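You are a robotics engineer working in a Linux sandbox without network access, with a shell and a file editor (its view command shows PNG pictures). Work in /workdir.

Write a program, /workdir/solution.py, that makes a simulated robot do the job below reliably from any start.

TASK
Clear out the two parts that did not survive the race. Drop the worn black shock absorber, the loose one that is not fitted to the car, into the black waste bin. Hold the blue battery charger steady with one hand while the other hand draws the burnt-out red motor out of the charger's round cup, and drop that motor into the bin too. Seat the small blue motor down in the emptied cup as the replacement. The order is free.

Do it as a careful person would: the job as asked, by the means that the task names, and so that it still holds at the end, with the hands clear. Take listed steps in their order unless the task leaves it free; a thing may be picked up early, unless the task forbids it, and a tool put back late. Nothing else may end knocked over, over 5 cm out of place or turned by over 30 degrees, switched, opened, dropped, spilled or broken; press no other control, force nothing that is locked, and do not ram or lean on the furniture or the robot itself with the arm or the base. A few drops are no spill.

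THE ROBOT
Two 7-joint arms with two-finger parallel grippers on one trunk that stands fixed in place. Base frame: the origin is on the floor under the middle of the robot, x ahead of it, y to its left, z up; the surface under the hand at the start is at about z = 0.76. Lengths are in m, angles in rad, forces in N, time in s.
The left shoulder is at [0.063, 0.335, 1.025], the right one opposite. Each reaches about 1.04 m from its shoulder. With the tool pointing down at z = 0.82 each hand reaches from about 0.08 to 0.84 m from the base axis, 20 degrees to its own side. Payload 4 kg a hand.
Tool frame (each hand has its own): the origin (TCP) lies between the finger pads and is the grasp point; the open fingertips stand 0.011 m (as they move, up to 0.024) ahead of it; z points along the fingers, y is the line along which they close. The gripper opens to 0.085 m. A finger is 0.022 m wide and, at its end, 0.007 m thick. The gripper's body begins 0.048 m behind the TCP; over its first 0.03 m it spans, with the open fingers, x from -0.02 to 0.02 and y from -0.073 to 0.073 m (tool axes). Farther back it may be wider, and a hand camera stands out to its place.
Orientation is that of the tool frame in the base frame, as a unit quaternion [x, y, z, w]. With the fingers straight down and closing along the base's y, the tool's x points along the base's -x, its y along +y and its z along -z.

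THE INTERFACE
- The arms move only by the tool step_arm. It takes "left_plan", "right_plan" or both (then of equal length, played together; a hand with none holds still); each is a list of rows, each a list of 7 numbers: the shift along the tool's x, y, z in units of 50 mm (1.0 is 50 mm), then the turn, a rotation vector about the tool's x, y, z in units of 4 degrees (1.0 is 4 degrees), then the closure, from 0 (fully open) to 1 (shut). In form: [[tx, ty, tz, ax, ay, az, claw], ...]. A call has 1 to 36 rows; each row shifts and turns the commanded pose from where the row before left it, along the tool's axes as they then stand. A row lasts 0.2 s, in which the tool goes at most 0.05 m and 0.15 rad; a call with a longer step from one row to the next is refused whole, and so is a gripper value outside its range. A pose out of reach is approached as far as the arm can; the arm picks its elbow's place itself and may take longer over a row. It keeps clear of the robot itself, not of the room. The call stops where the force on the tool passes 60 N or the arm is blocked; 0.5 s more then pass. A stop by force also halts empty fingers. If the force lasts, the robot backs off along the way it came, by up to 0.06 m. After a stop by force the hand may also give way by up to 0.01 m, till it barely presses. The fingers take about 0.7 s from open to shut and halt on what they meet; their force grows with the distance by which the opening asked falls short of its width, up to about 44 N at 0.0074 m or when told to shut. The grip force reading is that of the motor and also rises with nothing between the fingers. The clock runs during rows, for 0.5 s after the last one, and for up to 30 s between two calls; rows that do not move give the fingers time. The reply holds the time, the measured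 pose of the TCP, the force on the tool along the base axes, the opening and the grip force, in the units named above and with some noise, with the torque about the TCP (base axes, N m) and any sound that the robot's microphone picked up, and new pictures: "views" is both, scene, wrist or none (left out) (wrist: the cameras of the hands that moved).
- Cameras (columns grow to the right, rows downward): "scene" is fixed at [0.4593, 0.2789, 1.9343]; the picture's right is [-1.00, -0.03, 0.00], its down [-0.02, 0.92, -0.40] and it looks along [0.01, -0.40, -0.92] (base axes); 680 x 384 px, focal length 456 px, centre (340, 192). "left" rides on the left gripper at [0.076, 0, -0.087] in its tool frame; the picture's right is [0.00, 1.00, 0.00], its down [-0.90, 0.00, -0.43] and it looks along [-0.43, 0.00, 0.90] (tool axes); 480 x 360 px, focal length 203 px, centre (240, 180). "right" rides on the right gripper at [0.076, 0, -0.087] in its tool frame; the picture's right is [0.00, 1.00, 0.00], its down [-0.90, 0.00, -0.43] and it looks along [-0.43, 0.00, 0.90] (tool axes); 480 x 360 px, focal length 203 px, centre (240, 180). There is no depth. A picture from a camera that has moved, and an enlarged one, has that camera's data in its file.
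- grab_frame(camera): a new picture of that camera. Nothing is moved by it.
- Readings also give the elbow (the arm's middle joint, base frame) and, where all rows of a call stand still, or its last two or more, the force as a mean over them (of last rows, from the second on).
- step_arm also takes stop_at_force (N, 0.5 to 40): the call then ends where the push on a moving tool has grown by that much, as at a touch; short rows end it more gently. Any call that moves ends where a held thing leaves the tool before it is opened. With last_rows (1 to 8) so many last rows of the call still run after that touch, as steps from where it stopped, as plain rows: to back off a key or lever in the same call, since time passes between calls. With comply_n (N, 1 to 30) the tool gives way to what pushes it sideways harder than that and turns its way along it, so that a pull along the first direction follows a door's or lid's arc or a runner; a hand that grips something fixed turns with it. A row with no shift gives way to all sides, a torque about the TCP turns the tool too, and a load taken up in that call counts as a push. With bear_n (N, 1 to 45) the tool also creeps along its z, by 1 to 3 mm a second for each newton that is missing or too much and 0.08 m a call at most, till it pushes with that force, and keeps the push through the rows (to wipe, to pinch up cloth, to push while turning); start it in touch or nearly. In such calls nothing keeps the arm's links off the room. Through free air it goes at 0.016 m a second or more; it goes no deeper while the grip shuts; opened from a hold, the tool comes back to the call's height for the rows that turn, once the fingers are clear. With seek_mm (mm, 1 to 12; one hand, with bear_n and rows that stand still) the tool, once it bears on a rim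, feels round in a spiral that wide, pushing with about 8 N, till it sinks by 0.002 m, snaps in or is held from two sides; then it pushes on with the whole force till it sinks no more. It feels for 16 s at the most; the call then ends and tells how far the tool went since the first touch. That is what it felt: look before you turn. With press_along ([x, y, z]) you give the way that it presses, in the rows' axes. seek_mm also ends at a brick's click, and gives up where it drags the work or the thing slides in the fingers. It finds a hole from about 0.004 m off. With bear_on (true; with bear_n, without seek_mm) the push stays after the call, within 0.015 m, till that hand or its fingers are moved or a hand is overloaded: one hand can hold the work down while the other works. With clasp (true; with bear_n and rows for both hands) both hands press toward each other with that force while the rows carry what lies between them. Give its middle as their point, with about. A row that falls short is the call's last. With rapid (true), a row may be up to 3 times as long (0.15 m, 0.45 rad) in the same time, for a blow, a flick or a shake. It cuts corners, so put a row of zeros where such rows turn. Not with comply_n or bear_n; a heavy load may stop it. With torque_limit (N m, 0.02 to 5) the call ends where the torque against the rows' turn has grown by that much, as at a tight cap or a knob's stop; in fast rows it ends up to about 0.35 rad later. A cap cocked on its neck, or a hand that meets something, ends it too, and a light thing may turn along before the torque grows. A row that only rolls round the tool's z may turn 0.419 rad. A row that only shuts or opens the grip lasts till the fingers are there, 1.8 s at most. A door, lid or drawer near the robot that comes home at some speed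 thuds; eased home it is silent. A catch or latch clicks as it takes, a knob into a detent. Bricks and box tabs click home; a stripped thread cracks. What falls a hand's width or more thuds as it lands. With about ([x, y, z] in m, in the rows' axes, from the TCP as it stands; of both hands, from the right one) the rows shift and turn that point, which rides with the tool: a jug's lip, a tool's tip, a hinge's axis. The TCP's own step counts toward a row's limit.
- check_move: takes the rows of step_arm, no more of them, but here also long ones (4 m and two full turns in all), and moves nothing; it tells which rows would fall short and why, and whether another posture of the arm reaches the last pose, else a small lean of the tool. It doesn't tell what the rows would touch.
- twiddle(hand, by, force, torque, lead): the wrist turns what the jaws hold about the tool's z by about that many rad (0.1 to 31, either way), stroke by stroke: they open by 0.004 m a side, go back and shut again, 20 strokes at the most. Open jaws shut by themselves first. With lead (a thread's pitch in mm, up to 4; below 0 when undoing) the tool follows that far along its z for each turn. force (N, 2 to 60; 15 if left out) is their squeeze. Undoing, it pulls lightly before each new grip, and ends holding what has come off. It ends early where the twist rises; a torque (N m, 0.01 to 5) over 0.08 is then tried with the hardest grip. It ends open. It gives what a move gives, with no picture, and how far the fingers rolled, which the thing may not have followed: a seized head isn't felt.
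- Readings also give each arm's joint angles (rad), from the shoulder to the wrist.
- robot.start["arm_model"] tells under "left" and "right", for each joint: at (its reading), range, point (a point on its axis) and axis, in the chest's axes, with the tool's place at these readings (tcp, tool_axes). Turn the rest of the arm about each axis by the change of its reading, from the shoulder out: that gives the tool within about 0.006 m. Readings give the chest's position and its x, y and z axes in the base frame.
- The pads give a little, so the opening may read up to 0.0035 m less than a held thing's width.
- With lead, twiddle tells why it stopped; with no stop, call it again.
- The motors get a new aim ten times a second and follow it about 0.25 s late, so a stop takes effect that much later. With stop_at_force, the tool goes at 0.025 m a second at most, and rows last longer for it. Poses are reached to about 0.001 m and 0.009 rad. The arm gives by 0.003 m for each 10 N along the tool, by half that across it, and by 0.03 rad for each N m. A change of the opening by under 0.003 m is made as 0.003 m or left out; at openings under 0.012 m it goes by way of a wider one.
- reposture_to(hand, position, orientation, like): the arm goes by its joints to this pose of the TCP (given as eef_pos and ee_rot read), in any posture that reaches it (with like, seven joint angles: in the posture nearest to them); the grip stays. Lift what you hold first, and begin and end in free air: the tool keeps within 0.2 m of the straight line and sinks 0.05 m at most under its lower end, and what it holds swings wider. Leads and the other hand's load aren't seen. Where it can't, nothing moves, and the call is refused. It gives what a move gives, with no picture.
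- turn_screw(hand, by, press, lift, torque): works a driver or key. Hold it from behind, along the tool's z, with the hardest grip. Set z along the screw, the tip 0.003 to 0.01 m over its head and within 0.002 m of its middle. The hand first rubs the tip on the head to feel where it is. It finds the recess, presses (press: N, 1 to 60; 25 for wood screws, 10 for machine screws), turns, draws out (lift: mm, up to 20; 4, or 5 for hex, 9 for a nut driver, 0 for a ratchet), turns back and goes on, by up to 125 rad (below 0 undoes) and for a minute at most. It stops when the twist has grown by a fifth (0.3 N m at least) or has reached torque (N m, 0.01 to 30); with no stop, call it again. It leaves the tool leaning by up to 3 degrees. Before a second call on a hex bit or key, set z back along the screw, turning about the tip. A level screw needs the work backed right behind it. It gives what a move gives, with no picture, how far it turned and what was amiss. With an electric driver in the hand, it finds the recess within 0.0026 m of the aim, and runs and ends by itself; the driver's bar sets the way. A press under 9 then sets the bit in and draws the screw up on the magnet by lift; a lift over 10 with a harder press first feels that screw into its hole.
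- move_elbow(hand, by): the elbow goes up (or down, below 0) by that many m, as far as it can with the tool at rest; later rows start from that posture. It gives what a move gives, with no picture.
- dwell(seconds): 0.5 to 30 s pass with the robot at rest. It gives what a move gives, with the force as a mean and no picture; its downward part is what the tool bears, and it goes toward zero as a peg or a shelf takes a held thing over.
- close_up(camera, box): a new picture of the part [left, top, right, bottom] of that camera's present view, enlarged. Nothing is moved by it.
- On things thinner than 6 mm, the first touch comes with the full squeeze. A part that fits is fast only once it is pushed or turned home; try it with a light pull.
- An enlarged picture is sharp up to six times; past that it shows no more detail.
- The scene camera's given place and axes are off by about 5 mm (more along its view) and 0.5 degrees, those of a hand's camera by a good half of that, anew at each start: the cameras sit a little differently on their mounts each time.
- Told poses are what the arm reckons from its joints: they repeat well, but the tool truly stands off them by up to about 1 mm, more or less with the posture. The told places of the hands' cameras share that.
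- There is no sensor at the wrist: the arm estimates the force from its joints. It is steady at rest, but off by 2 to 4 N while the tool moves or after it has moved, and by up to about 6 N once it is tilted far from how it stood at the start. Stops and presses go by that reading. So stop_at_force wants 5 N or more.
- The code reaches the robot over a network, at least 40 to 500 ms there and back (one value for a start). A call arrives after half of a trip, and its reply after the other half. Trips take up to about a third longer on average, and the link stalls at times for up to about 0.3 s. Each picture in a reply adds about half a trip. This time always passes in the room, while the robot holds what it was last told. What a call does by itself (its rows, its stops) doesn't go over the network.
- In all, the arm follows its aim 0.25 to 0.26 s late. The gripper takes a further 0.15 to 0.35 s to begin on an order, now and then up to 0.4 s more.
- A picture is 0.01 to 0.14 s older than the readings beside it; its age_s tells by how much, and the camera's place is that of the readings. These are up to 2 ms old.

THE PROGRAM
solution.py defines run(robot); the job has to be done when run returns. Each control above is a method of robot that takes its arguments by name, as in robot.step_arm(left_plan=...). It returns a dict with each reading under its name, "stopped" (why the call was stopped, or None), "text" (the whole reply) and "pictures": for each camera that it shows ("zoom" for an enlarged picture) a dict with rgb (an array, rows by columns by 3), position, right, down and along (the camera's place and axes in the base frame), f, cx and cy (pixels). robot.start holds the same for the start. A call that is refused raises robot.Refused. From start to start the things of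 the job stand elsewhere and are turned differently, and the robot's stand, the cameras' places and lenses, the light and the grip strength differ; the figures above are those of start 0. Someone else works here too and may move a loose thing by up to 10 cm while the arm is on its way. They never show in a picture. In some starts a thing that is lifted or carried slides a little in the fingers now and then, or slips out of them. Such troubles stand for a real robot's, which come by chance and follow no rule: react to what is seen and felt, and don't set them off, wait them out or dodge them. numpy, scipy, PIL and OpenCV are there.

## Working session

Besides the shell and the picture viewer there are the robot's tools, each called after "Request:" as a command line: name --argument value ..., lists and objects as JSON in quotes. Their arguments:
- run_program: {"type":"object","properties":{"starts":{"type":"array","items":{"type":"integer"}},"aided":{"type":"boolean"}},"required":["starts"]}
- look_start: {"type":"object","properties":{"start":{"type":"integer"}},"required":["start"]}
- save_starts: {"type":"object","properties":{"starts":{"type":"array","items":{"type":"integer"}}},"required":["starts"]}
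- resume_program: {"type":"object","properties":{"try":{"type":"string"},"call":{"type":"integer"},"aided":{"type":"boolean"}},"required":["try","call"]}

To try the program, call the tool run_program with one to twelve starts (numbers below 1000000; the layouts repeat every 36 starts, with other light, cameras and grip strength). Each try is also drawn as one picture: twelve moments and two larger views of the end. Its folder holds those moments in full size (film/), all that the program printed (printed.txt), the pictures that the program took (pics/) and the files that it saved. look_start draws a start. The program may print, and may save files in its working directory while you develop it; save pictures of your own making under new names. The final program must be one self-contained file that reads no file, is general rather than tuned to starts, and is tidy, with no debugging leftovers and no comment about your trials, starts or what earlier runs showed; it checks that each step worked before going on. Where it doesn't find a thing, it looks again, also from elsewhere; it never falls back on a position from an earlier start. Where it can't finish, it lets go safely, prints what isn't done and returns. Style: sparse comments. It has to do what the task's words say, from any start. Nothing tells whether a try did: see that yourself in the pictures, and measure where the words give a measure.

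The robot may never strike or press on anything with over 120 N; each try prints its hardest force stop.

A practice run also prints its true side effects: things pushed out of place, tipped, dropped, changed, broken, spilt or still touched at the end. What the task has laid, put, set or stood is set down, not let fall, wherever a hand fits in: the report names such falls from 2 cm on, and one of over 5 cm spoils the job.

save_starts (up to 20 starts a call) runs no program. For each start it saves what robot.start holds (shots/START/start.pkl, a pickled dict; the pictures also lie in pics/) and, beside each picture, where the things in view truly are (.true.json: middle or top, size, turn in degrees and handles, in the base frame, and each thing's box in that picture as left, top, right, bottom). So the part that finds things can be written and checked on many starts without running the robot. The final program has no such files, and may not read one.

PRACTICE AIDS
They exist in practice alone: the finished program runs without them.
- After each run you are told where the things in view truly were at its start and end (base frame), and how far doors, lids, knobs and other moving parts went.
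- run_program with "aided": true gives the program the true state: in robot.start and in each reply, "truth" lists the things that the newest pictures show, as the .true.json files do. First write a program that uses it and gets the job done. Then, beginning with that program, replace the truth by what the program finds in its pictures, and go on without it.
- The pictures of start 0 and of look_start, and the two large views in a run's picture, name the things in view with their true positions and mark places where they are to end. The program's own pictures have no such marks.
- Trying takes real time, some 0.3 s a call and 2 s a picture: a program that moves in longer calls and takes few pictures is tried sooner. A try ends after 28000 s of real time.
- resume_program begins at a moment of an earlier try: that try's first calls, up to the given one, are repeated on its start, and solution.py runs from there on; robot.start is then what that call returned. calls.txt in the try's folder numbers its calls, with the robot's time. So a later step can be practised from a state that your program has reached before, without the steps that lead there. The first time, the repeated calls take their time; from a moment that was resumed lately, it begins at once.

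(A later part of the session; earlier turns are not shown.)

```bash
cd /workdir; cat dev/p4_job.py
```

```text
STAND_OFF, LIFT, PUSH = 0.075, 0.06, 0.1


def tip_drop(rotation, width):
    """How far the lowest corner of the fingertips lies under the TCP."""
    return (-rotation[..., 2, 2] * tip_reach(width) + 0.011 * np.abs(rotation[..., 2, 0])
            + (width / 2 + 0.005) * np.abs(rotation[..., 2, 1]))


def closing_room(position, rotation, widest, narrowest, solids):
    """How near the fingertips come to the solids while they close."""
    width, x, side, y, back = grid(np.linspace(widest, narrowest, 4), [-0.011, 0, 0.011], [-1, 1], [0, 0.007], [0, 0.006])
    corners = np.c_[x, side * (width / 2 + y), tip_reach(width) - back]
    near = [solid for solid in solids if distance_to([solid], position[:1]).min(initial=1) < 0.15]
    return distance_to(near, position[:, None] + corners @ rotation.transpose(0, 2, 1)).min(1)


def camera_under(rotation):
    return rotation[:, 2, 0] < -0.1


def motor_grips(pose):
    """Tool poses that grip the can near its top, and the style of each: its tilt, roll and depth on the motor."""
    base, axis = pose[0], pose[1][:, 2]
    side = unit(np.cross(UP, axis)) if axis[2] < 0.99 else np.array([0.0, 1, 0])
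    styles = np.transpose(grid(np.radians(np.arange(0, 161, 5)), [0, np.pi], [0.013, 0.006]))
    azimuth, style = grid(np.radians(np.arange(-180, 180, 10)), np.arange(len(styles)))
    tilt, roll, depth = styles[style].T
    rotation = np.array([np.cross(side, axis), side, axis]).T @ leaning(azimuth, tilt, roll)
    position = base + axis * 0.0395 - rotation[:, :, 2] * (tip_reach(2 * MOTOR_RADIUS) - depth)[:, None]
    floor = base[2] - MOTOR_RADIUS * np.hypot(*axis[:2])
    keep = (rotation[:, 2, 2] < 0.1) & (position[:, 2] - tip_drop(rotation, 2 * MOTOR_RADIUS) > floor + 0.001)
    keep &= (depth > 0.01) | (tilt > 0.5)
    return position[keep], rotation[keep], style[keep], 100 * (depth[keep] - 0.013)


def shock_grips(pose, solids):
    """Tool poses that grip the shock absorber across its body, and the merit of each."""
    middle, axis = pose[0], pose[1][:, 2]
    skew, tilt, roll, along, over = grid(np.radians(np.arange(-55, 56, 5)), np.radians(np.arange(-65, 66, 5)),
                                         [0, np.pi], [-0.008, -0.004, 0.002], [0.0015, 0.0055])
    azimuth, pivot = np.arctan2(axis[1], axis[0]), middle + axis * along[:, None]
    rotation = leaning(azimuth + skew, tilt, roll)
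    position = pivot - rotation[:, :, 2] * (tip_reach(2 * SHOCK_RADIUS) - 0.005)
    position[:, 2] = middle[2] - SHOCK_RADIUS + over + tip_drop(rotation, 2 * SHOCK_RADIUS)
    # The closing fingers swing it square to them.
    share, end = grid(np.linspace(0, 1, 4), [-SHOCK_LENGTH / 2, SHOCK_LENGTH / 2])
    beside = [[*solid[:7], 2.0] for solid in solids if solid[6] < middle[2] < solid[7] + 0.0045]
    room = distance_to(beside, pivot[:, None] + heading(azimuth + skew[:, None] * share) * (end - along[:, None])[..., None])
    lack = np.maximum(np.minimum(room[:, :2].min(1) - 0.001, 0.006) - room.min(1), 0)
    merit = (-3 * skew ** 2 - 8 * np.maximum(np.abs(skew) - 0.65, 0) - 400 * lack
             - 0.8 * np.abs(tilt) - 1000 * (over - 0.001) - 0.3 * camera_under(rotation))
    return position, rotation, np.where(lack > 0.008, -np.inf, merit)


def end_grips(name, pose, solids):
    """Tool poses that grip a lying thing by its two ends, and the merit of each."""
    axis, tip = pose[1][:, 2], tip_reach(0.06)
    middle = pose[0] + axis * (0 if name == "shock" else MOTOR_SHAFT / 2)
    tilt, roll, aside, depth = grid(np.radians(np.arange(-70, 71, 5)), [0, np.pi], np.array([-8, -7, -4, 0, 4, 7, 8]) / 1000,
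                                    [0.005, 0.007, 0.01])
    rotation = leaning(np.arctan2(axis[1], axis[0]) + np.pi / 2 + 0 * tilt, tilt, roll)
    position = middle - rotation[:, :, 0] * aside[:, None] - rotation[:, :, 2] * (tip - depth)[:, None]
    room = closing_room(position, rotation, OPEN, 0.06, solids)
    margin = np.min([room + 0.003, depth - 0.0025, 0.012 - np.abs(aside)], axis=0)  # a shallow grip squirts it out
    return position, rotation, 500 * margin - 4.4 - np.abs(tilt) - 0.3 * camera_under(rotation)


class Reach:
    """One way for a hand to come to a pose along its fingers."""

    def __init__(self, hand, index, position, rotation, width, trail, merit):
        self.hand, self.index, self.position, self.rotation = hand, index, position, rotation
        self.width, self.trail, self.merit = width, trail, merit
        self.ready = position - rotation[:, 2] * STAND_OFF


class Handler:
    """Takes, carries and sets down things, one at a time."""

    def __init__(self, robot):
        self.pilot = Pilot(robot)
        self.sight = Sight(self.pilot)
        self.hand = self.held = self.grasp = self.rest = None
        self.failed = []

    def snag(self, position, rotation, balls):
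        """How much the hand would brush the charger's cord in each pose, from 0 to 1. Its map is too rough for more."""
        centres = position[..., None, :] + balls[:, :3] @ rotation.swapaxes(-1, -2)
        low, room = centres[..., 2] - balls[:, 3] < 0.89, np.ones(centres.shape[:-1])
        room[low] = distance_to(self.sight.cord, centres[low])
        return ramp((room - balls[:, 3]).min(-1), 0.015, -0.02)

    def reaches(self, hand, position, rotation, width, merit, solids, onward=UP * LIFT, most=40):
        """The best ways to these poses and onward from them, with the postures from the stand-off point on."""
        pilot, arm = self.pilot, self.pilot.arms[hand]
        balls = hand_balls(width)
        centres = position[:, None] + balls[:, :3] @ rotation.transpose(0, 2, 1)
        fits = np.flatnonzero((distance_to(solids, centres) - balls[:, 3] - balls[:, 4]).min(1) > 0)
        q, index = arm.postures(position[fits], rotation[fits], (-1.0, -0.5, 0.0, 0.5, 1.0))
        good = arm.slack(q) > 0.12
        q, index = q[good], fits[index[good]]
        if not len(q):
            return []
        wide, snag = balls[balls[:, 3] > 0.01], np.zeros(len(position))
        for back in (0, 0.5, 1):
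            p, r = position[fits], rotation[fits]
            snag[fits] = np.maximum(snag[fits], self.snag(p - r[:, :, 2] * back * STAND_OFF, r, balls))
        room = pilot.clearance(hand, q, solids, wide)
        score = (merit[index] - 10 * snag[index] + 40 * np.minimum(room, 0.03) + 2 * np.minimum(arm.slack(q), 0.45)
                 - 0.12 * np.linalg.norm(q - pilot.joints(hand), axis=1) - 0.1 * q[:, 2] ** 2)
        for reach in [reach for reach in self.failed if reach.hand == hand]:
            score -= 2 * ((np.linalg.norm(position[index] - reach.position, axis=1) < 0.02)
                          & ((rotation[index] * reach.rotation).sum((1, 2)) > 2.85))
        best = [k for k in np.argsort(-score) if room[k] > 0][:12 * most]
        if not best:
            return []
        q, index, score = q[best], index[best], score[best]
        p, r, shares = position[index], rotation[index], np.linspace(0.2, 1, 5)
        back, good = arm.follow(q, *between(p, r, p - r[:, :, 2] * STAND_OFF, r, shares))
        good &= (pilot.clearance(hand, back, solids, balls).min(1) > 0) & (arm.slack(back).min(1) > 0.08)
        on, free = arm.follow(q, *between(p, r, p + onward, r, shares))
        good &= free & (pilot.clearance(hand, on, solids, wide).min(1) > 0) & (arm.slack(on).min(1) > 0.05)
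        trail = np.concatenate([back[:, ::-1], q[:, None], on], 1)
        picks = np.flatnonzero(good)
        picks = picks[np.sort(np.unique(index[picks], return_index=True)[1])][:most]
        return [Reach(hand, index[k], p[k], r[k], width, trail[k], score[k]) for k in picks]

    def is_at(self, reach):
        p, r = self.pilot.aim[reach.hand]
        return np.linalg.norm(p - reach.ready) < 0.04 and (r * reach.rotation).sum() > 2.85

    def come_to(self, reach):
        pilot, hand = self.pilot, reach.hand
        if abs(pilot.width(hand) - reach.width) > 0.003:
            pilot.grip(hand, reach.width)
        if not self.is_at(reach) or np.abs(pilot.joints(hand) - reach.trail[0]).max() > 0.15:
            pilot.travel(hand, reach.trail[0], self.sight.solids() + self.sight.cord, reach.trail[1:])
        pilot.glide(hand, [(reach.ready, reach.rotation)])

    def close_in(self, name, plan):
        """Goes to the stand-off point of the best reach, looks from there and plans anew until the plan holds."""
        looker = None
        for _ in range(8):
            self.sight.need(name)
            reaches = looker and plan((looker,)) or plan(HANDS)
            if not reaches and name in self.sight.glimpsed:
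                self.sight.search(name)
                continue
            if not reaches:
                raise NoWay(f"no hand can get at the {NAMES[name]}")
            reach = max(reaches, key=lambda r: r.merit + 0.5 * self.is_at(r))
            holds = reach.hand == looker and self.is_at(reach)
            try:
                self.come_to(reach)
            except NoWay:
                self.failed.append(reach)
                looker = None
                continue
            if holds:
                return reach
            looker = reach.hand
            self.sight.inspect(name, looker)
        raise Trouble(f"the hand does not get to the {NAMES[name]}")

    def pinch(self, name, reach, thinnest, thickest, rise=0.0):
        """Goes in, watching that the thing stays where it is, and grips; or else backs out."""
        pilot, hand = self.pilot, reach.hand
        for way_left in (0.04, 0.0):
            goal = reach.position - reach.rotation[:, 2] * way_left
            if self.sight.has_moved(name, hand):
                pilot.glide(hand, [(reach.ready, reach.rotation)])
                self.sight.inspect(name, hand)
                raise Upset(f"the {NAMES[name]} was moved")
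            pilot.glide(hand, [(goal, reach.rotation)], 0.02, stop_at_force=9)
            if np.linalg.norm(pilot.pose(hand)[0] - goal) > 0.005:
                break
        else:
            if thinnest < pilot.grip(hand, 0, rise) < thickest:
                return
        self.failed.append(reach)
        self.back_out(reach)
        raise Trouble(f"the grip missed the {NAMES[name]}")

    def back_out(self, reach, rise=0.0):
        pilot, hand = self.pilot, reach.hand
        pilot.grip(hand, reach.width)
        if rise:
            pilot.shift(hand, UP * rise)
        p, r = pilot.aim[hand]
        for _ in range(2):
            if not pilot.glide(hand, [(p - r[:, 2] * STAND_OFF, r)], 0.02):
                break

    def take(self, name, reach):
        pilot, hand = self.pilot, reach.hand
        by_ends = abs(reach.rotation[:, 1] @ self.sight.known[name][1][:, 2]) > 0.9
        widths = (0.035, 0.07) if by_ends else (0.009, 0.025) if name == "shock" else (0.031, 0.039)
        rise = 0.0 if pilot.busy else 0.008  # the fingertips are not to rest on the bench
        self.pinch(name, reach, *widths, rise)
        (p, r), (base, turned) = pilot.aim[hand], self.sight.known.pop(name)
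        base, turned = (base + UP * rise - p) @ r, r.T @ turned
        if not by_ends:
            # The fingers draw the thing to their middle and square to them.
            base[1], turned = 0, Rotation.align_vectors([turned[:, 2] * [1, 0, 1]], [turned[:, 2]])[0].as_matrix() @ turned
        self.hand, self.held, self.rest = hand, name, r @ turned
        self.set_grasp((base, turned))
        self.failed.append(reach)
        self.check_hold(pilot.shift(hand, UP * (LIFT - rise), 0.012))
        self.failed.pop()

    def opening(self):
        return min(max(self.pilot.width(self.hand) + 0.016, 0.04), OPEN)

    def set_grasp(self, grasp):
        """Notes the held thing's pose in the tool frame."""
        along, radius = ((-0.024, 0, 0.024), 0.01) if self.held == "shock" else ((0.012, 0.035), 0.021)
        self.grasp = grasp
        self.pilot.load[self.hand] = np.array([[*(grasp[0] + grasp[1][:, 2] * s), radius, 0.002] for s in along])

    def let_go(self):
        self.pilot.load[self.hand] = np.empty((0, 5))
        self.hand = self.held = None

    def check_hold(self, stopped=None):
        pilot, hand, name = self.pilot, self.hand, self.held
        if stopped:
            pilot.stay(hand, 4)
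        if pilot.width(hand) < 0.0015:
            self.let_go()
            self.sight.lost[name] = pilot.pose(hand)[0]
            pilot.call("dwell", seconds=2)
            raise Upset(f"the {NAMES[name]} slipped out of the fingers")
        if stopped:
            raise Trouble(f"the {hand} arm was stopped: {stopped}")

    def fall_risk(self, points):
        """Cost per metre of carrying the thing here: a fall is worse from high up, on other things or near an edge."""
        sight = self.sight
        spots = np.concatenate([points[..., :2], 0 * points[..., :1] + 0.79], -1)
        tall = [solid for solid in sight.solids(("bin",)) + sight.cord if solid[7] > 0.78]
        crowded = ramp(distance_to(tall, spots), 0.09, 0.02)
        crowded = np.maximum(crowded, ~within(TABLE, local(sight.known["bench"], points), -0.1))
        crowded = crowded + 3 * ramp(distance_to([post(lump, 0.0, 0.8) for lump in sight.lumps], spots), 0.12, 0.05)
        risk = 0.5 + (points[..., 2] - TABLE_Z) * (6 + 30 * crowded)
        if self.held == "blue":
            return risk + 50 * (sight.in_bin(points, -0.03) & (points[..., 2] > BIN_TOP))
        return np.where(sight.in_bin(points, 0.025), 0.5, risk)

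    def carry(self, position, rotation, merit):
        """Carries the held thing to one of the tool poses, low and over open bench where it can. Returns which."""
        pilot, hand, solids = self.pilot, self.hand, self.sight.solids()
        arm, random = pilot.arms[hand], pilot.random
        q, index = arm.postures(position, rotation, (-1.0, -0.5, 0.0, 0.5, 1.0))
        room = pilot.clearance(hand, q, solids) if len(q) else np.empty(0)
        good = (room > 0) & (arm.slack(q) > 0.12)
        if not good.any():
            raise NoWay(f"the {hand} hand cannot bring the {NAMES[self.held]} there")
        score = (merit[index] + 30 * np.minimum(room, 0.03) + 2 * np.minimum(arm.slack(q), 0.4))[good]
        q, index = q[good], index[good]
        p0, r0 = pilot.aim[hand]
        twist = Rotation.from_matrix(r0.T @ rotation[index]).as_rotvec()
        odds = np.exp(2 * (score - 0.5 * np.linalg.norm(twist, axis=1)))
        count = 500
        pick = random.choice(len(q), count, p=odds / odds.sum())
        p3, r3 = position[index[pick]], rotation[index[pick]]
        spread = 0.3 * np.linalg.norm((p3 - p0)[:, :2], axis=1, keepdims=True)
        p1 = p0 + (p3 - p0) * random.uniform(0, 0.9, (count, 1))
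        p1[:, :2] += random.normal(size=(count, 2)) * spread * random.uniform(0, 1, (count, 1))
        p1[:, 2] = p0[2] + random.exponential(0.03, count)
        p2 = p1.copy()
        p2[:, 2] = np.maximum(p1[:, 2], p3[:, 2])
        shares = np.sort(random.uniform(0, 1, (count, 2)))
        r1, r2 = (r0 @ Rotation.from_rotvec(twist[pick] * shares[:, k, None]).as_matrix() for k in (0, 1))
< truncated lines 277-424 >
..., loss in ((0.06, 0), (0.048, 0.6))]
        if styles is None and abs(pose[1][2, 2]) < 0.2:
            grips.append((*end_grips(name, pose, others), (OPEN,), 0.06))
        found = []
        for position, rotation, merit, widths, shut in grips:
            for width in widths:
                free = np.isfinite(merit) & (closing_room(position, rotation, width, shut, others) > 0)
                found += self.reaches(hand, position[free], rotation[free], width, merit[free], sight.solids(), most=most)
            if any(reach.merit > -3 for reach in found):
                break
        return found

    def waste_reaches(self, name, hands, most=20):
        found = []
        for hand in hands:
            merit = self.bin_merit(hand)
            for reach in self.grip_reaches(name, hand, most=most) if np.isfinite(merit) else []:
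                reach.merit += merit
                found.append(reach)
        return found

    def push_reaches(self, hands):
        """Ways for shut fingers to get behind the shock absorber where it lies along the pit board's edge."""
        sight = self.sight
        if not sight.board_edge():
            return []
        out, push = sight.board_edge()
        along = unit(push)
        if distance_to(sight.lying_cord, sight.known["shock"][0] + np.outer(np.linspace(0.3, 1.1, 15), push)).min() < 0.02:
            return []
        tilt, cant, aside = grid(np.radians(np.arange(0, 46, 5)), [0, 0.12, 0.24], [0.004, 0.006])
        rotation = turn(np.cross(UP, out), cant) @ leaning(np.arctan2(along[1], along[0]) + 0 * tilt, -tilt)
        position = sight.known["shock"][0] + out * aside[:, None] - along * 0.05 - rotation[:, :, 2] * tip_reach(0)
        position[:, 2] = PLATE_Z + 0.001 + tip_drop(rotation, 0.004)
        solids = [solid for solid in sight.solids() if solid[7] != BOARD_Z]
        return [reach for hand in hands for reach in
                self.reaches(hand, position, rotation, 0.0, -tilt - 2 * cant - 100 * aside, solids, along * PUSH)]

    def push_out(self):
        """Slides the shock absorber along the pit board's edge, stroke by stroke, till it lies free."""
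        pilot, sight = self.pilot, self.sight
        for _ in range(5):
            if not sight.board_edge():
                return
            reach = self.close_in("shock", self.push_reaches)
            hand, push = reach.hand, sight.board_edge()[1]
            pilot.glide(hand, [(reach.position, reach.rotation)], 0.02, stop_at_force=9)
            if np.linalg.norm(pilot.pose(hand)[0] - reach.position) < 0.004:
                pilot.shift(hand, unit(push) * min(np.linalg.norm(push) + 0.009, PUSH), 0.01, stop_at_force=15)
            else:
                self.failed.append(reach)
            self.back_out(reach)
            sight.inspect("shock", hand)

    def pick_up(self, name, plan):
        """Takes a loose thing by one of the planned grips; if there is none, it is first moved to a better place."""
        def any_grip(hands):
            return [reach for hand in hands for reach in self.grip_reaches(name, hand)]

        try:
            reach = self.close_in(name, plan)
        except NoWay:
            if name == "shock" and self.sight.board_edge() and not any_grip(HANDS):
                self.push_out()
            else:
                self.take(name, self.close_in(name, any_grip))
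                self.put_down()
            reach = self.close_in(name, plan)
        self.take(name, reach)

    def hold_reaches(self, hand, most):
        """Pinches on the walls of the charger's battery tray, with the fingertips just over its deck."""
        charger = self.sight.known["charger"]
        spots = [(-0.0735, 0.038, np.pi / 2), (0.0735, 0.04, np.pi / 2)]
        spots += [(x, y, 0.0) for x in (-0.052, -0.025, 0.0, 0.03) for y in (0.0665, 0.0095)]
        spot, tilt, roll = grid(np.arange(len(spots)), np.radians(np.arange(-65, 66, 5)), [0, np.pi])
        spots = np.array(spots)[spot]
        rotation = leaning(yaw_of(charger) + spots[:, 2], tilt, roll)
        position = np.c_[placed(charger, spots[:, :2]), DECK_Z + 0.002 + tip_drop(rotation, 0)]
        position[:, :2] -= rotation[:, :2, 2] * (tip_reach(0) - 0.004)
        merit = -np.abs(tilt) - 0.3 * camera_under(rotation) + 6 * np.linalg.norm(spots[:, :2] - CUP, axis=1)
        return self.reaches(hand, position, rotation, 0.022, merit, self.sight.solids(), 0 * UP, most)

    def roomy_holds(self, hand, most):
        """Holds on the charger that leave the other hand room to draw the red motor."""
        pilot, found, needed = self.pilot, [], 0.022 - self.sight.trim
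        draws = self.grip_reaches("red", other(hand), most=3 * most)
        if not draws:
            return []
        merits = np.array([draw.merit for draw in draws]) + max(self.bin_merit(other(hand)), -5)
        trails = np.vstack([draw.trail[[0, 5, -1]] for draw in draws])
        centres, radii, _ = pilot.arms[other(hand)].body(trails, hand_balls(0.06))
        for hold in self.hold_reaches(hand, most):
            body, body_radii, _ = pilot.arms[hand].body(hold.trail[-1], hand_balls(0.003))
            gap = gap_between(centres, radii, body[0], body_radii).reshape(-1, 3).min(1)
            if gap.max() > needed:
                hold.merit += (merits + 40 * np.minimum(gap, 0.06))[gap > needed].max()
                found.append(hold)
        return found

    def charger_reaches(self, hands):
        """Tries the handiest holds and draws first, and all the rest if no good pair is among them."""
        self.sight.need("red")
        for most in (50, 300):
            found = [hold for hand in hands for hold in self.roomy_holds(hand, most)]
            if any(hold.merit > 4.5 for hold in found):
                break
        return found

    def draw_red(self):
        pilot = self.pilot
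        hold = self.close_in("charger", self.charger_reaches)
        self.pinch("charger", hold, 0.001, 0.008)
        self.home = self.home or self.sight.known["charger"]
        try:
            pilot.bear(hold.hand, 14, bear_on=True)
            pilot.busy = hold.hand
            self.take("red", self.close_in("red", lambda _: self.grip_reaches("red", other(hold.hand))))
        except NoWay:
            self.failed.append(hold)
            raise
        finally:
            pilot.busy = None
            self.back_out(hold, 0.008)

    def discard(self, name):
        sight = self.sight
        last = sight.lost.get(name)
        if last is not None and sight.in_bin(last, 0.035) and last[2] > 0.84:
            del sight.lost[name]
            return
        sight.need(name)
        if sight.in_bin(sight.known[name][0], 0.02):
            del sight.known[name]
            return
        if name == "red" and np.linalg.norm(sight.known[name][0] - sight.cup()) < 0.025:
            self.draw_red()
        else:
            self.pick_up(name, lambda hands: self.waste_reaches(name, hands))
        self.throw_away()

    def blue_reaches(self, hands):
        """Grips on the blue motor with which the hand also gets down to the cup."""
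        position, rotation, style, merit = motor_grips(upright(*self.sight.cup()))
        merit -= 3 * np.maximum(np.arccos(np.clip(-rotation[:, 2, 2], -1, 1)) - 0.6, 0)
        found = []
        for hand in hands:
            seats = self.reaches(hand, position, rotation, 0.052, merit, self.sight.solids(("blue",)), most=2000)
            styles = {style[seat.index]: 0.5 * seat.merit for seat in reversed(seats)}
            found += self.grip_reaches("blue", hand, styles)
        return found

    def lower_into_cup(self):
        """Lines the held motor up with the cup by sight and lowers it by feel. True if it got to the cup's floor."""
        pilot, sight, hand = self.pilot, self.sight, self.hand

        def over_cup(gap):
            r = pilot.aim[hand][1]
            r = pointing(r @ self.grasp[1][:, 2]).T @ r
            return sight.cup() + UP * gap - r @ self.grasp[0], r

        def height():
            p, r = pilot.pose(hand)
            return (p + r @ self.grasp[0])[2] - CUP_FLOOR_Z

        view = sight.look(hand)
        self.set_grasp(sight.in_hand(hand, "blue", self.grasp, view))
        if view.likeness("charger", sight.known["charger"])[1] < 0.25 or not sight.detect("charger", hand, view):
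            sight.follow_charger()
        if np.linalg.norm(over_cup(LIFT)[0] - pilot.aim[hand][0]) > 0.025:
            return False
        self.check_hold(pilot.glide(hand, [over_cup(0.045)], 0.015))
        pilot.shift(hand, -UP * 0.055, 0.01, stop_at_force=8)
        if height() > 0.003:
            pilot.bear(hand, 10)
        if height() > 0.007:
            pilot.bear(hand, 10, seek_mm=7)
        self.check_hold()
        if height() < 0.007:
            return True
        self.check_hold(pilot.glide(hand, [(pilot.aim[hand][0] + UP * 0.02, pilot.aim[hand][1]), over_cup(LIFT)], 0.015))
        return False

    def seat_blue(self):
        sight = self.sight
        sight.need("blue")
        if not sight.in_cup("blue"):
            if sight.known["blue"][1][2, 2] < 0.9:
                sight.search("charger")  # a sideways grip hides the cup from the hand's camera later on
            self.pick_up("blue", self.blue_reaches)
            yaws = np.radians(np.arange(0, 360, 5))
            for _ in range(4):
                way = self.hover(np.tile(sight.cup(), (len(yaws), 1)), turn(UP, yaws), 0 * yaws)
                if self.lower_into_cup():
                    break
                self.failed.append(way)
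            else:
                raise Trouble("the blue motor does not go into the cup")
            self.release(way)
            view = sight.look(way.hand)
            sight.detect("charger", way.hand, view)
            if not (sight.detect("blue", way.hand, view) and sight.in_cup("blue")):
                sight.search("blue")
        if not sight.in_cup("blue"):
            raise Trouble("the blue motor is not down in the cup")

    def homeward(self, position, rotation):
        """Where a tool pose on the charger gets to when the charger is back in its place."""
        now = self.sight.known["charger"]
        back = self.home[1] @ now[1].T
        return self.home[0] + back @ (position - now[0]), back @ rotation

    def slide_reaches(self, hands):
        """Holds on the charger, best near its middle, with which the hand can slide it back."""
        pilot, solids, found = self.pilot, self.sight.solids(("charger", "blue")), []
        for hold in [hold for hand in hands for hold in self.hold_reaches(hand, 100)]:
            arm, pose = pilot.arms[hold.hand], (hold.position, hold.rotation)
            trail, good = arm.follow(hold.trail[-1:], *between(*pose, *self.homeward(*pose), np.linspace(0.125, 1, 8)))
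            if good[0] and arm.slack(trail).min() > 0.05 and pilot.clearance(hold.hand, trail, solids, hand_balls(0.022)).min() > 0:
                hold.trail = np.vstack([hold.trail, trail[0]])
                hold.merit -= 25 * np.linalg.norm(local(self.sight.known["charger"], hold.position))
                found.append(hold)
        return found

    def put_charger_back(self):
        """A hand that has caught the cord drags the charger round; it is then slid back by the wall of its tray."""
        pilot, sight = self.pilot, self.sight
        for _ in range(4):
            now = sight.known["charger"]
            twist, shift = Rotation.from_matrix(self.home[1] @ now[1].T).magnitude(), np.linalg.norm(self.home[0] - now[0])
            if twist < 0.1 or (twist < 0.35 and shift < 0.035):
                return
            with contextlib.suppress(Trouble):
                hold = self.close_in("charger", self.slide_reaches)
                self.pinch("charger", hold, 0.001, 0.008)
                pilot.glide(hold.hand, [self.homeward(*pilot.aim[hold.hand])], 0.01, stop_at_force=20)
                sight.note("charger", self.home)
                self.back_out(hold, 0.008)
                sight.inspect("charger", hold.hand)
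        print("The charger may be out of its place.")

    def cup_is_free(self):
        sight = self.sight
        place = sight.known["red"][0] if "red" in sight.known else sight.lost.get("red")
        return place is None or np.linalg.norm((place - sight.cup())[:2]) > 0.06

    def free_hands(self):
        """Sets down what is still held; failing that, lowers it till it touches something."""
        try:
            if self.held:
                self.put_down()
        except Trouble:
            if self.held:
                hand, name = self.hand, self.held
                self.pilot.shift(hand, -UP * 0.35, 0.02, stop_at_force=6)
                self.pilot.grip(hand, 0.06)
                self.let_go()
                self.sight.lost[name] = self.pilot.pose(hand)[0] * [1, 1, 0]
                self.pilot.shift(hand, UP * 0.1)

    def work(self, undone):
        """Does the steps in undone, which maps each to the reason why it is not done yet."""
        sight = self.sight
        sight.orient()
        sight.need("charger")
        with contextlib.suppress(Missing):
            sight.need("blue")  # so that the arms keep clear of it
        sight.note("red", upright(*sight.cup()))
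        queue, setbacks, blocked = list(undone), dict.fromkeys(undone, 0.0), dict.fromkeys(undone, 0)
        while queue:
            name = queue.pop(0)
            sight.trim = 0.002 * min(blocked[name], 3)
            try:
                if name != "blue":
                    self.discard(name)
                elif self.cup_is_free():
                    self.seat_blue()
                else:
                    raise Trouble("the cup is not empty")
                del undone[name]
            except Exception as trouble:
                undone[name] = str(trouble)
                self.free_hands()
                if isinstance(trouble, NoWay):
                    blocked[name] += 1
                    if not sight.in_cup(name):
                        sight.forget(name)
                setbacks[name] += {Upset: 0.5, Missing: 2}.get(type(trouble), 1)
                if setbacks[name] < 5:
                    queue.insert(0 if isinstance(trouble, Upset) else len(queue), name)


def run(robot):
    job = Job(robot)
    undone = dict.fromkeys(("red", "shock", "blue"), "it was not begun")
    try:
        job.work(undone)
        if job.home:
            job.put_charger_back()
        for hand in HANDS:
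            if job.pilot.pose(hand)[0][2] < 1.15:
                job.pilot.park(hand, job.sight.solids())
    except Exception as trouble:
        print(f"Stopped: {trouble}.")
    for name, reason in undone.items():
        print(f"Not done: the {NAMES[name]} is not in the {'cup' if name == 'blue' else 'bin'} ({reason}).")
    if not undone:
        print("Done: the shock absorber and the red motor are in the bin, and the blue motor is in the cup.")
```

```bash
cd /workdir/runs; ls 076_start890311 076_start890311/film; ls 076_start890311/pics | tail -12; ls 077_start890311/pics | head -30; ls 077_start890311/film
```

```text
076_start890311:
calls.txt
film
film.png
pics
printed.txt
solution.py

076_start890311/film:
00_0s.png
01_21s.png
02_51s.png
03_74s.png
04_97s.png
05_122s.png
06_163s.png
07_197s.png
08_230s.png
09_272s.png
10_366s.png
11_420s.png
252_right.json
252_right.png
253_zoom.json
253_zoom.png
254_zoom.json
254_zoom.png
255_scene.json
255_scene.png
258_left.json
258_left.png
259_zoom.json
259_zoom.png
268_scene.json
268_scene.png
269_left.json
269_left.png
270_right.json
270_right.png
271_scene.json
271_scene.png
274_left.json
274_left.png
275_zoom.json
275_zoom.png
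279_left.json
279_left.png
280_zoom.json
280_zoom.png
282_left.json
282_left.png
284_left.json
284_left.png
292_left.json
292_left.png
293_zoom.json
293_zoom.png
00_0s.png
01_27s.png
02_51s.png
03_80s.png
04_104s.png
05_138s.png
06_164s.png
07_211s.png
08_264s.png
09_337s.png
10_422s.png
11_463s.png
```

View /workdir/runs/076_start890311/film.png

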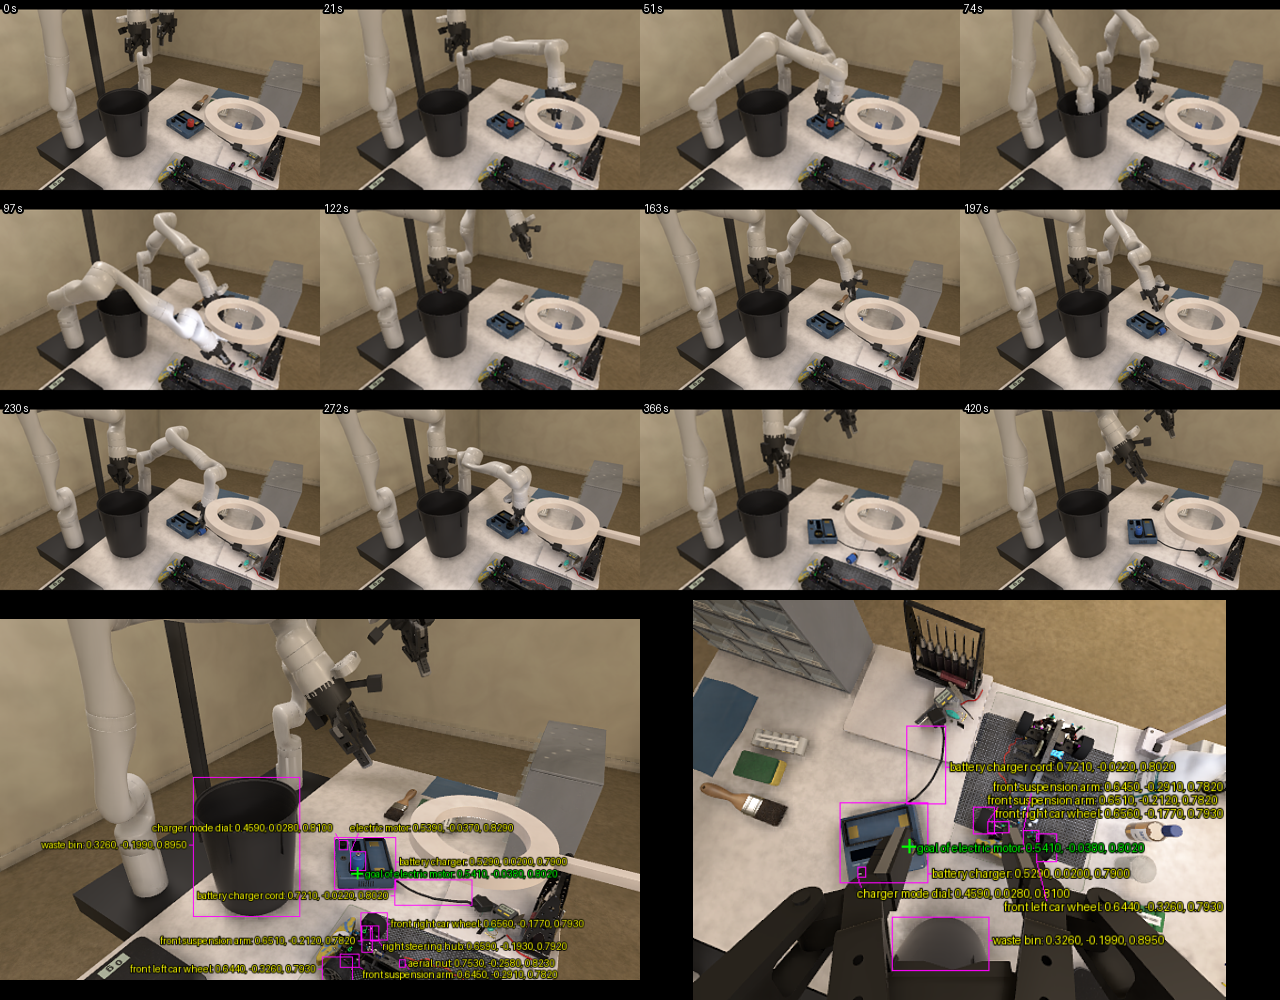

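View /workdir/runs/077_start890311/film.png

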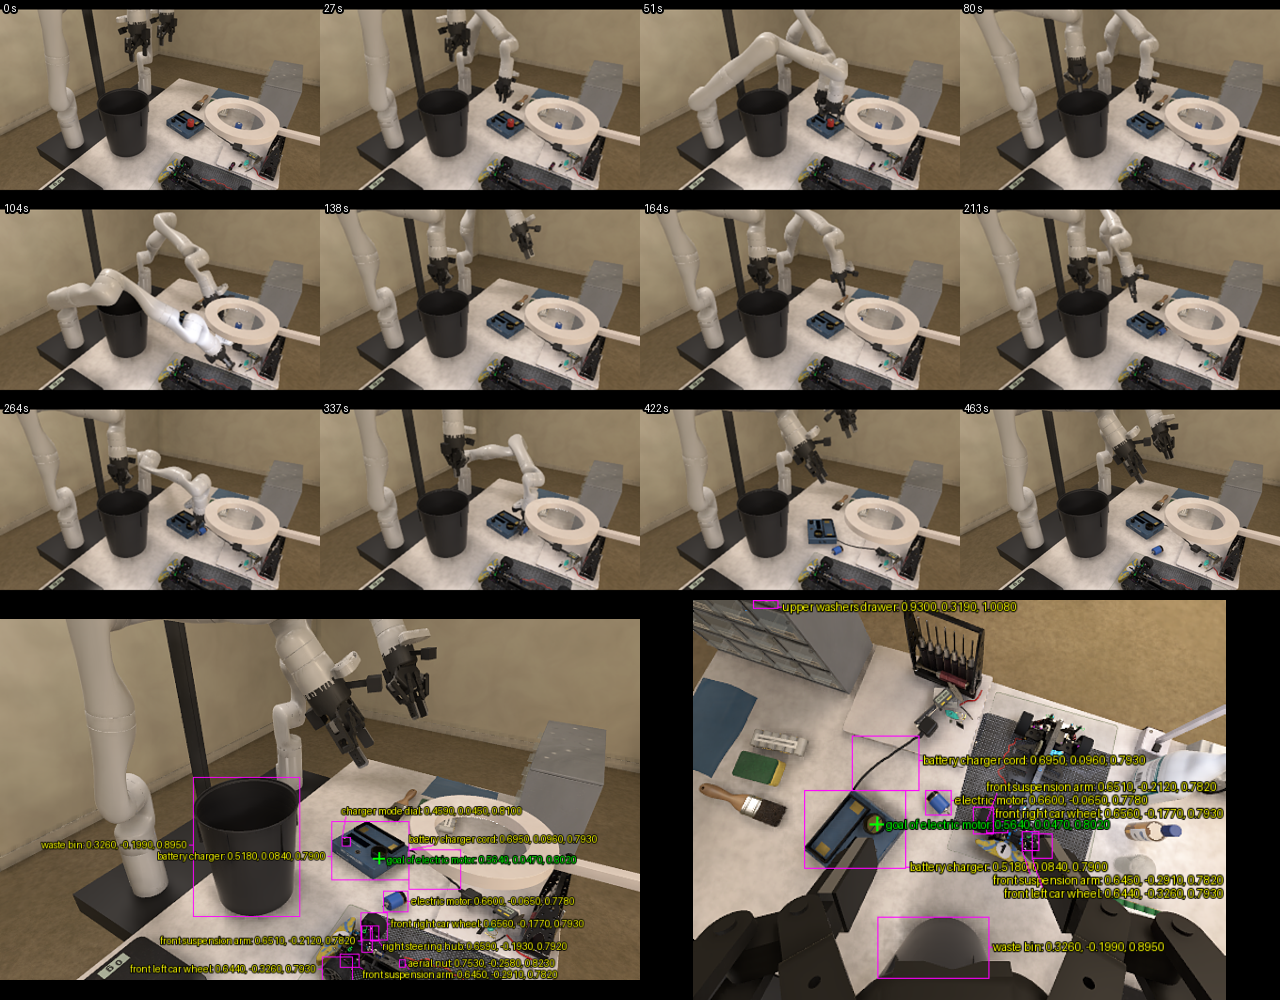

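```bash
cd /workdir; sed -n 272,430p dev/p4_job.py; tail -32 solution.py
```

```text
        p1[:, 2] = p0[2] + random.exponential(0.03, count)
        p2 = p1.copy()
        p2[:, 2] = np.maximum(p1[:, 2], p3[:, 2])
        shares = np.sort(random.uniform(0, 1, (count, 2)))
        r1, r2 = (r0 @ Rotation.from_rotvec(twist[pick] * shares[:, k, None]).as_matrix() for k in (0, 1))
        stations = [(np.tile(p0, (count, 1)), np.tile(r0, (count, 1, 1))), (p1, r1), (p2, r2), (p3, r3)]
        legs = [between(*a, *b, np.arange(1, 15) / 14) for a, b in itertools.pairwise(stations)]
        path, turned = (np.concatenate(part, 1) for part in zip(*legs))
        trail, good = arm.follow(np.tile(pilot.joints(hand), (count, 1)), path, turned)
        room = pilot.clearance(hand, trail, solids)
        travelled = np.linalg.norm(path - p0, axis=2)
        good &= (room > np.minimum(pilot.clearance(hand, pilot.joints(hand), solids) - 0.002 + 0.2 * travelled, 0)).all(1)
        good &= arm.slack(trail[:, 3:]).min(1) > 0.06
        steps = np.linalg.norm(np.diff(path, axis=1), axis=2)
        worth = (merit[index[pick]] + 2 * np.minimum(arm.slack(trail[:, -1]), 0.4) + 20 * np.minimum(room[:, -1], 0.03)
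                 + 40 * np.minimum(room + 0.3 * np.maximum(0, 0.1 - travelled), 0.025).min(1)
                 - (steps * self.fall_risk(path[:, 1:])).sum(1) - 0.2 * np.linalg.norm(twist[pick], axis=1)
                 - 150 * (steps * self.snag(path[:, 1:], turned[:, 1:], pilot.balls(hand))).sum(1))
        if good.any():
            k = np.flatnonzero(good)[np.argmax(worth[good])]
            pilot.make_way(other(hand), trail[k], solids)
            self.check_hold()
            self.check_hold(pilot.glide(hand, [(p[k], r[k]) for p, r in stations[1:]], 0.035))
            return index[pick[k]]
        k = np.argmax(score - 0.2 * np.linalg.norm(q - pilot.joints(hand), axis=1))
        try:
            pilot.travel(hand, q[k], solids + self.sight.cord)
        except Trouble:
            pilot.stay(hand, 4)
            raise
        finally:
            self.check_hold()
        return index[k]

    def hover(self, position, rotation, merit):
        """Carries the held thing to just over one of these poses of its own. Returns the hand's way down to it."""
        turned = rotation @ self.grasp[1].T
        ways = self.reaches(self.hand, position - turned @ self.grasp[0], turned, self.opening(), merit,
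                            self.sight.solids(), most=72)
        if not ways:
            raise NoWay(f"the {self.hand} hand cannot set the {NAMES[self.held]} down there")
        return ways[self.carry(*(np.array(part) for part in zip(*((w.position + UP * LIFT, w.rotation, w.merit) for w in ways))))]

    def release(self, way):
        """Opens the fingers round the thing where it stands, and backs out."""
        (p, r), name = self.pilot.pose(self.hand), self.held
        self.sight.note(name, (p + r @ self.grasp[0], r @ self.grasp[1]))
        self.let_go()
        self.back_out(way)

    def put_down(self):
        """Sets the held thing on open bench that both hands reach: upright if it can, or else pointing at the robot."""
        sight, pilot = self.sight, self.pilot
        spots = np.transpose(grid(np.arange(0.3, 0.85, 0.03), np.arange(-0.45, 0.46, 0.03), [0.79]))
        levels = np.array([[sight.ground(spot + off) for off in 0.05 * heading(np.arange(8) * np.pi / 4)] for spot in spots])
        room = distance_to([solid for solid in sight.solids() if solid[7] > 0.775] + sight.cord, spots)
        good = (np.ptp(levels, axis=1) == 0) & (room > 0.05) & within(TABLE, local(sight.known["bench"], spots), -0.1)
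        worth = (15 * np.minimum(room, 0.12) - 4 * np.linalg.norm(spots[:, :2] - [0.55, 0], axis=1)
                 - 2 * np.linalg.norm(spots - pilot.aim[self.hand][0], axis=1))
        best = [k for k in np.argsort(-worth) if good[k]][:60:2]
        rests = [(np.eye(3), 0.0, 2.0)] if self.held != "shock" else []
        if not rests or self.rest[2, 2] < 0.3:
            rests.append((self.rest, SHOCK_RADIUS if self.held == "shock" else MOTOR_RADIUS, 0.0))
        spot, yaw, rest = grid(np.array(best, int), np.radians(np.arange(0, 360, 15)), np.arange(len(rests)))
        rotation, height, bonus = (np.array(part)[rest] for part in zip(*rests))
        rotation = turn(UP, yaw) @ rotation
        way = self.hover(np.c_[spots[spot, :2], levels[spot, 0] + height], rotation, worth[spot] + bonus - rotation[:, 0, 2])
        pilot.shift(self.hand, -UP * (LIFT + 0.006), 0.015, stop_at_force=6)
        self.check_hold()
        self.release(way)


class Job(Handler):
    """The task's three steps."""

    home = None  # the charger's pose when it was first held

    def drop_poses(self):
        """Tool poses over the bin, and the merit of each: the steeper the hand, the deeper it gets in."""
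        tilts = np.radians([0, 15, 30, 45, 50, 55, 60, 65, 75, 90])
        azimuth, tilt, roll, inward = grid(np.radians(np.arange(-180, 180, 15)), tilts, [0, np.pi], [0, 0.025, 0.05])
        position = np.r_[self.sight.known["bin"][0][:2], BIN_TOP + 0.07] - heading(azimuth) * inward[:, None]
        rotation = leaning(azimuth, tilt, roll)
        merit = -25 * inward - 3 * np.maximum(tilt - 0.15, 0) - 6 * np.maximum(tilt - 0.9, 0)
        return position, rotation, merit - 2.5 * (camera_under(rotation) & (tilt > 0.4))

    def bin_merit(self, hand):
        """How well this hand gets over the bin; minus infinity if it does not."""
        position, rotation, merit = self.drop_poses()
        q, index = self.pilot.arms[hand].postures(position, rotation, (0.0,))
        if not len(q):
            return -np.inf
        good = (self.pilot.arms[hand].slack(q) > 0.15) & (self.pilot.clearance(hand, q, self.sight.solids(), both=False) > 0.005)
        return 0.5 * merit[index[good]].max(initial=-np.inf)

    def lower_into_bin(self, lowest):
        """Goes as deep into the bin as the hand has room, for a short fall; it first turns upright where that helps."""
        pilot, hand, pose = self.pilot, self.hand, self.sight.known["bin"]
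        (p, r), arm = pilot.aim[hand], pilot.arms[hand]
        solids = self.sight.solids(("bin",)) + bin_wall_solids(pose)
        dx, dy, z = grid(np.arange(-0.04, 0.041, 0.01), np.arange(-0.04, 0.041, 0.01), np.arange(lowest, p[2], 0.02))
        goals, shares = np.c_[pose[0][0] + dx, pose[0][1] + dy, z], np.arange(1, 11) / 10
        start, found = np.tile(pilot.joints(hand), (len(z), 1)), []
        lean = Rotation.align_vectors([-UP], [r[:, 2]])[0].as_rotvec()
        for share in (0, 0.5, 1) if np.linalg.norm(lean) > 0.3 else (0,):
            turned = turn(lean, share) @ r
            legs = between(p + 0 * goals, r, p, turned, shares[1::2]), between(p, turned, goals, turned, shares)
            trail, good = arm.follow(start, *(np.concatenate(part, 1) for part in zip(*legs)))
            room = np.minimum(pilot.clearance(hand, trail, solids, both=True).min(1),
                              pilot.clearance(hand, trail, solids, hand_balls(self.opening())).min(1))
            good &= (room > 0) & (arm.slack(trail).min(1) > 0.05)
            merit = 5 * np.minimum(room, 0.012) - z - 1.2 * np.hypot(dx, dy) - 0.03 * share
            found += [(merit[k], goals[k], turned) for k in np.flatnonzero(good)]
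        if found:
            _, goal, turned = best_first(found)[0]
            self.check_hold(pilot.glide(hand, [(p, turned), (goal, turned)]))

    def throw_away(self):
        pilot, sight, hand = self.pilot, self.sight, self.hand
        sight.follow_bin("scene")
        for _ in range(4):
            self.carry(*self.drop_poses())
            sure = sight.follow_bin(hand)
            if not sure:
                sight.follow_bin("scene")
            if sight.in_bin(pilot.pose(hand)[0], 0.055):
                break
        else:
            raise Trouble("the hand does not get over the bin")
        above = pilot.aim[hand][0]
        try:
            self.lower_into_bin(BIN_TOP - 0.01 if not sure else 0.95 if self.held == "shock" else 0.85)
            pilot.grip(hand, self.opening())
            self.let_go()
            pilot.stay(hand, 2)
        finally:
            pilot.glide(hand, [(above, pilot.aim[hand][1])])
        sight.follow_bin(hand)  # the fall may have shifted it
        if pilot.grip(hand, 0) > 0.003:
            raise Trouble("something is still between the fingers")

    def grip_reaches(self, name, hand, styles=None, most=40):
        """Ways to grip a loose thing; styles, if given, holds the merit of each usable style of grip on a motor."""
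        sight, pose = self.sight, self.sight.known[name]
        others = sight.solids((name,))
        if name == "shock":
            grips = [(*shock_grips(pose, others), (0.036, 0.046, 0.056), 2 * SHOCK_RADIUS)]
        else:
            position, rotation, style, merit = motor_grips(pose)
            merit = merit - 1.2 * np.abs(np.arccos(np.clip(-rotation[:, 2, 2], -1, 1)) - 0.35) - 0.3 * camera_under(rotation)
            if styles is not None:
                merit = merit + [styles.get(s, -np.inf) for s in style]
            grips = [(position, rotation, merit - loss, (width,), 2 * MOTOR_RADIUS) for width, loss in ((0.06, 0), (0.048, 0.6))]
        if styles is None and abs(pose[1][2, 2]) < 0.2:
            grips.append((*end_grips(name, pose, others), (OPEN,), 0.06))
        found = []
        for position, rotation, merit, widths, shut in grips:
            for width in widths:
                free = np.isfinite(merit) & (closing_room(position, rotation, width, shut, others) > 0)
    r = _detect(self, name, hand, view)
    if not r: dbg(" " * _S["depth"] + f"NOT SEEN {name} pic{_S['pics']}")
    return r
_clutter = Sight.note_clutter
def _r(self, view):
    was = self.lumps; _clutter(self, view)
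    if was.shape != self.lumps.shape and len(self.lumps): dbg(" " * _S["depth"] + f"lumps {len(self.lumps)} {_f(self.lumps.min(0))} {_f(self.lumps.max(0))} cords {len(self.cord)}")
Sight.note, Sight.forget, Sight.detect, Sight.note_clutter = _n, _g, _d, _r
_init = Job.__init__
def _i(self, robot):
    _init(self, robot); _S["job"] = self
    for h in HANDS:
        if self.pilot.width(h) < 0.08: self.pilot.grip(h, OPEN)
Job.__init__ = _i
def run(robot):
    try:
        _run(robot)
    except Exception:
        dbg(traceback.format_exc()); print("CRASH", traceback.format_exc()[-300:])
    finally:
        s = _S["job"].sight
        dbg("end t", _S["job"].pilot.state["t"], "cpu", round(time.process_time()))
        pickle.dump(dict(log=LOG, white=s.white, mount=s.mount, start={k: v for k, v in robot.start.items() if k != "pictures"}), open("log.pkl", "wb"))
def _run(robot):
    job = Job(robot); sight = job.sight
    sight.orient(); sight.search("charger"); sight.note("blue", upright(*sight.cup())); sight.lost.clear()
    job.home = upright(0.519, 0.089, DECK_Z, np.radians(-16))
    job.put_charger_back()
    print(sight.known["charger"][0].round(3), np.degrees(yaw_of(sight.known["charger"])).round(), sight.in_cup("blue"))
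    for hand in HANDS:
        if job.pilot.pose(hand)[0][2] < 1.15:
            job.pilot.park(hand, job.sight.solids())
```

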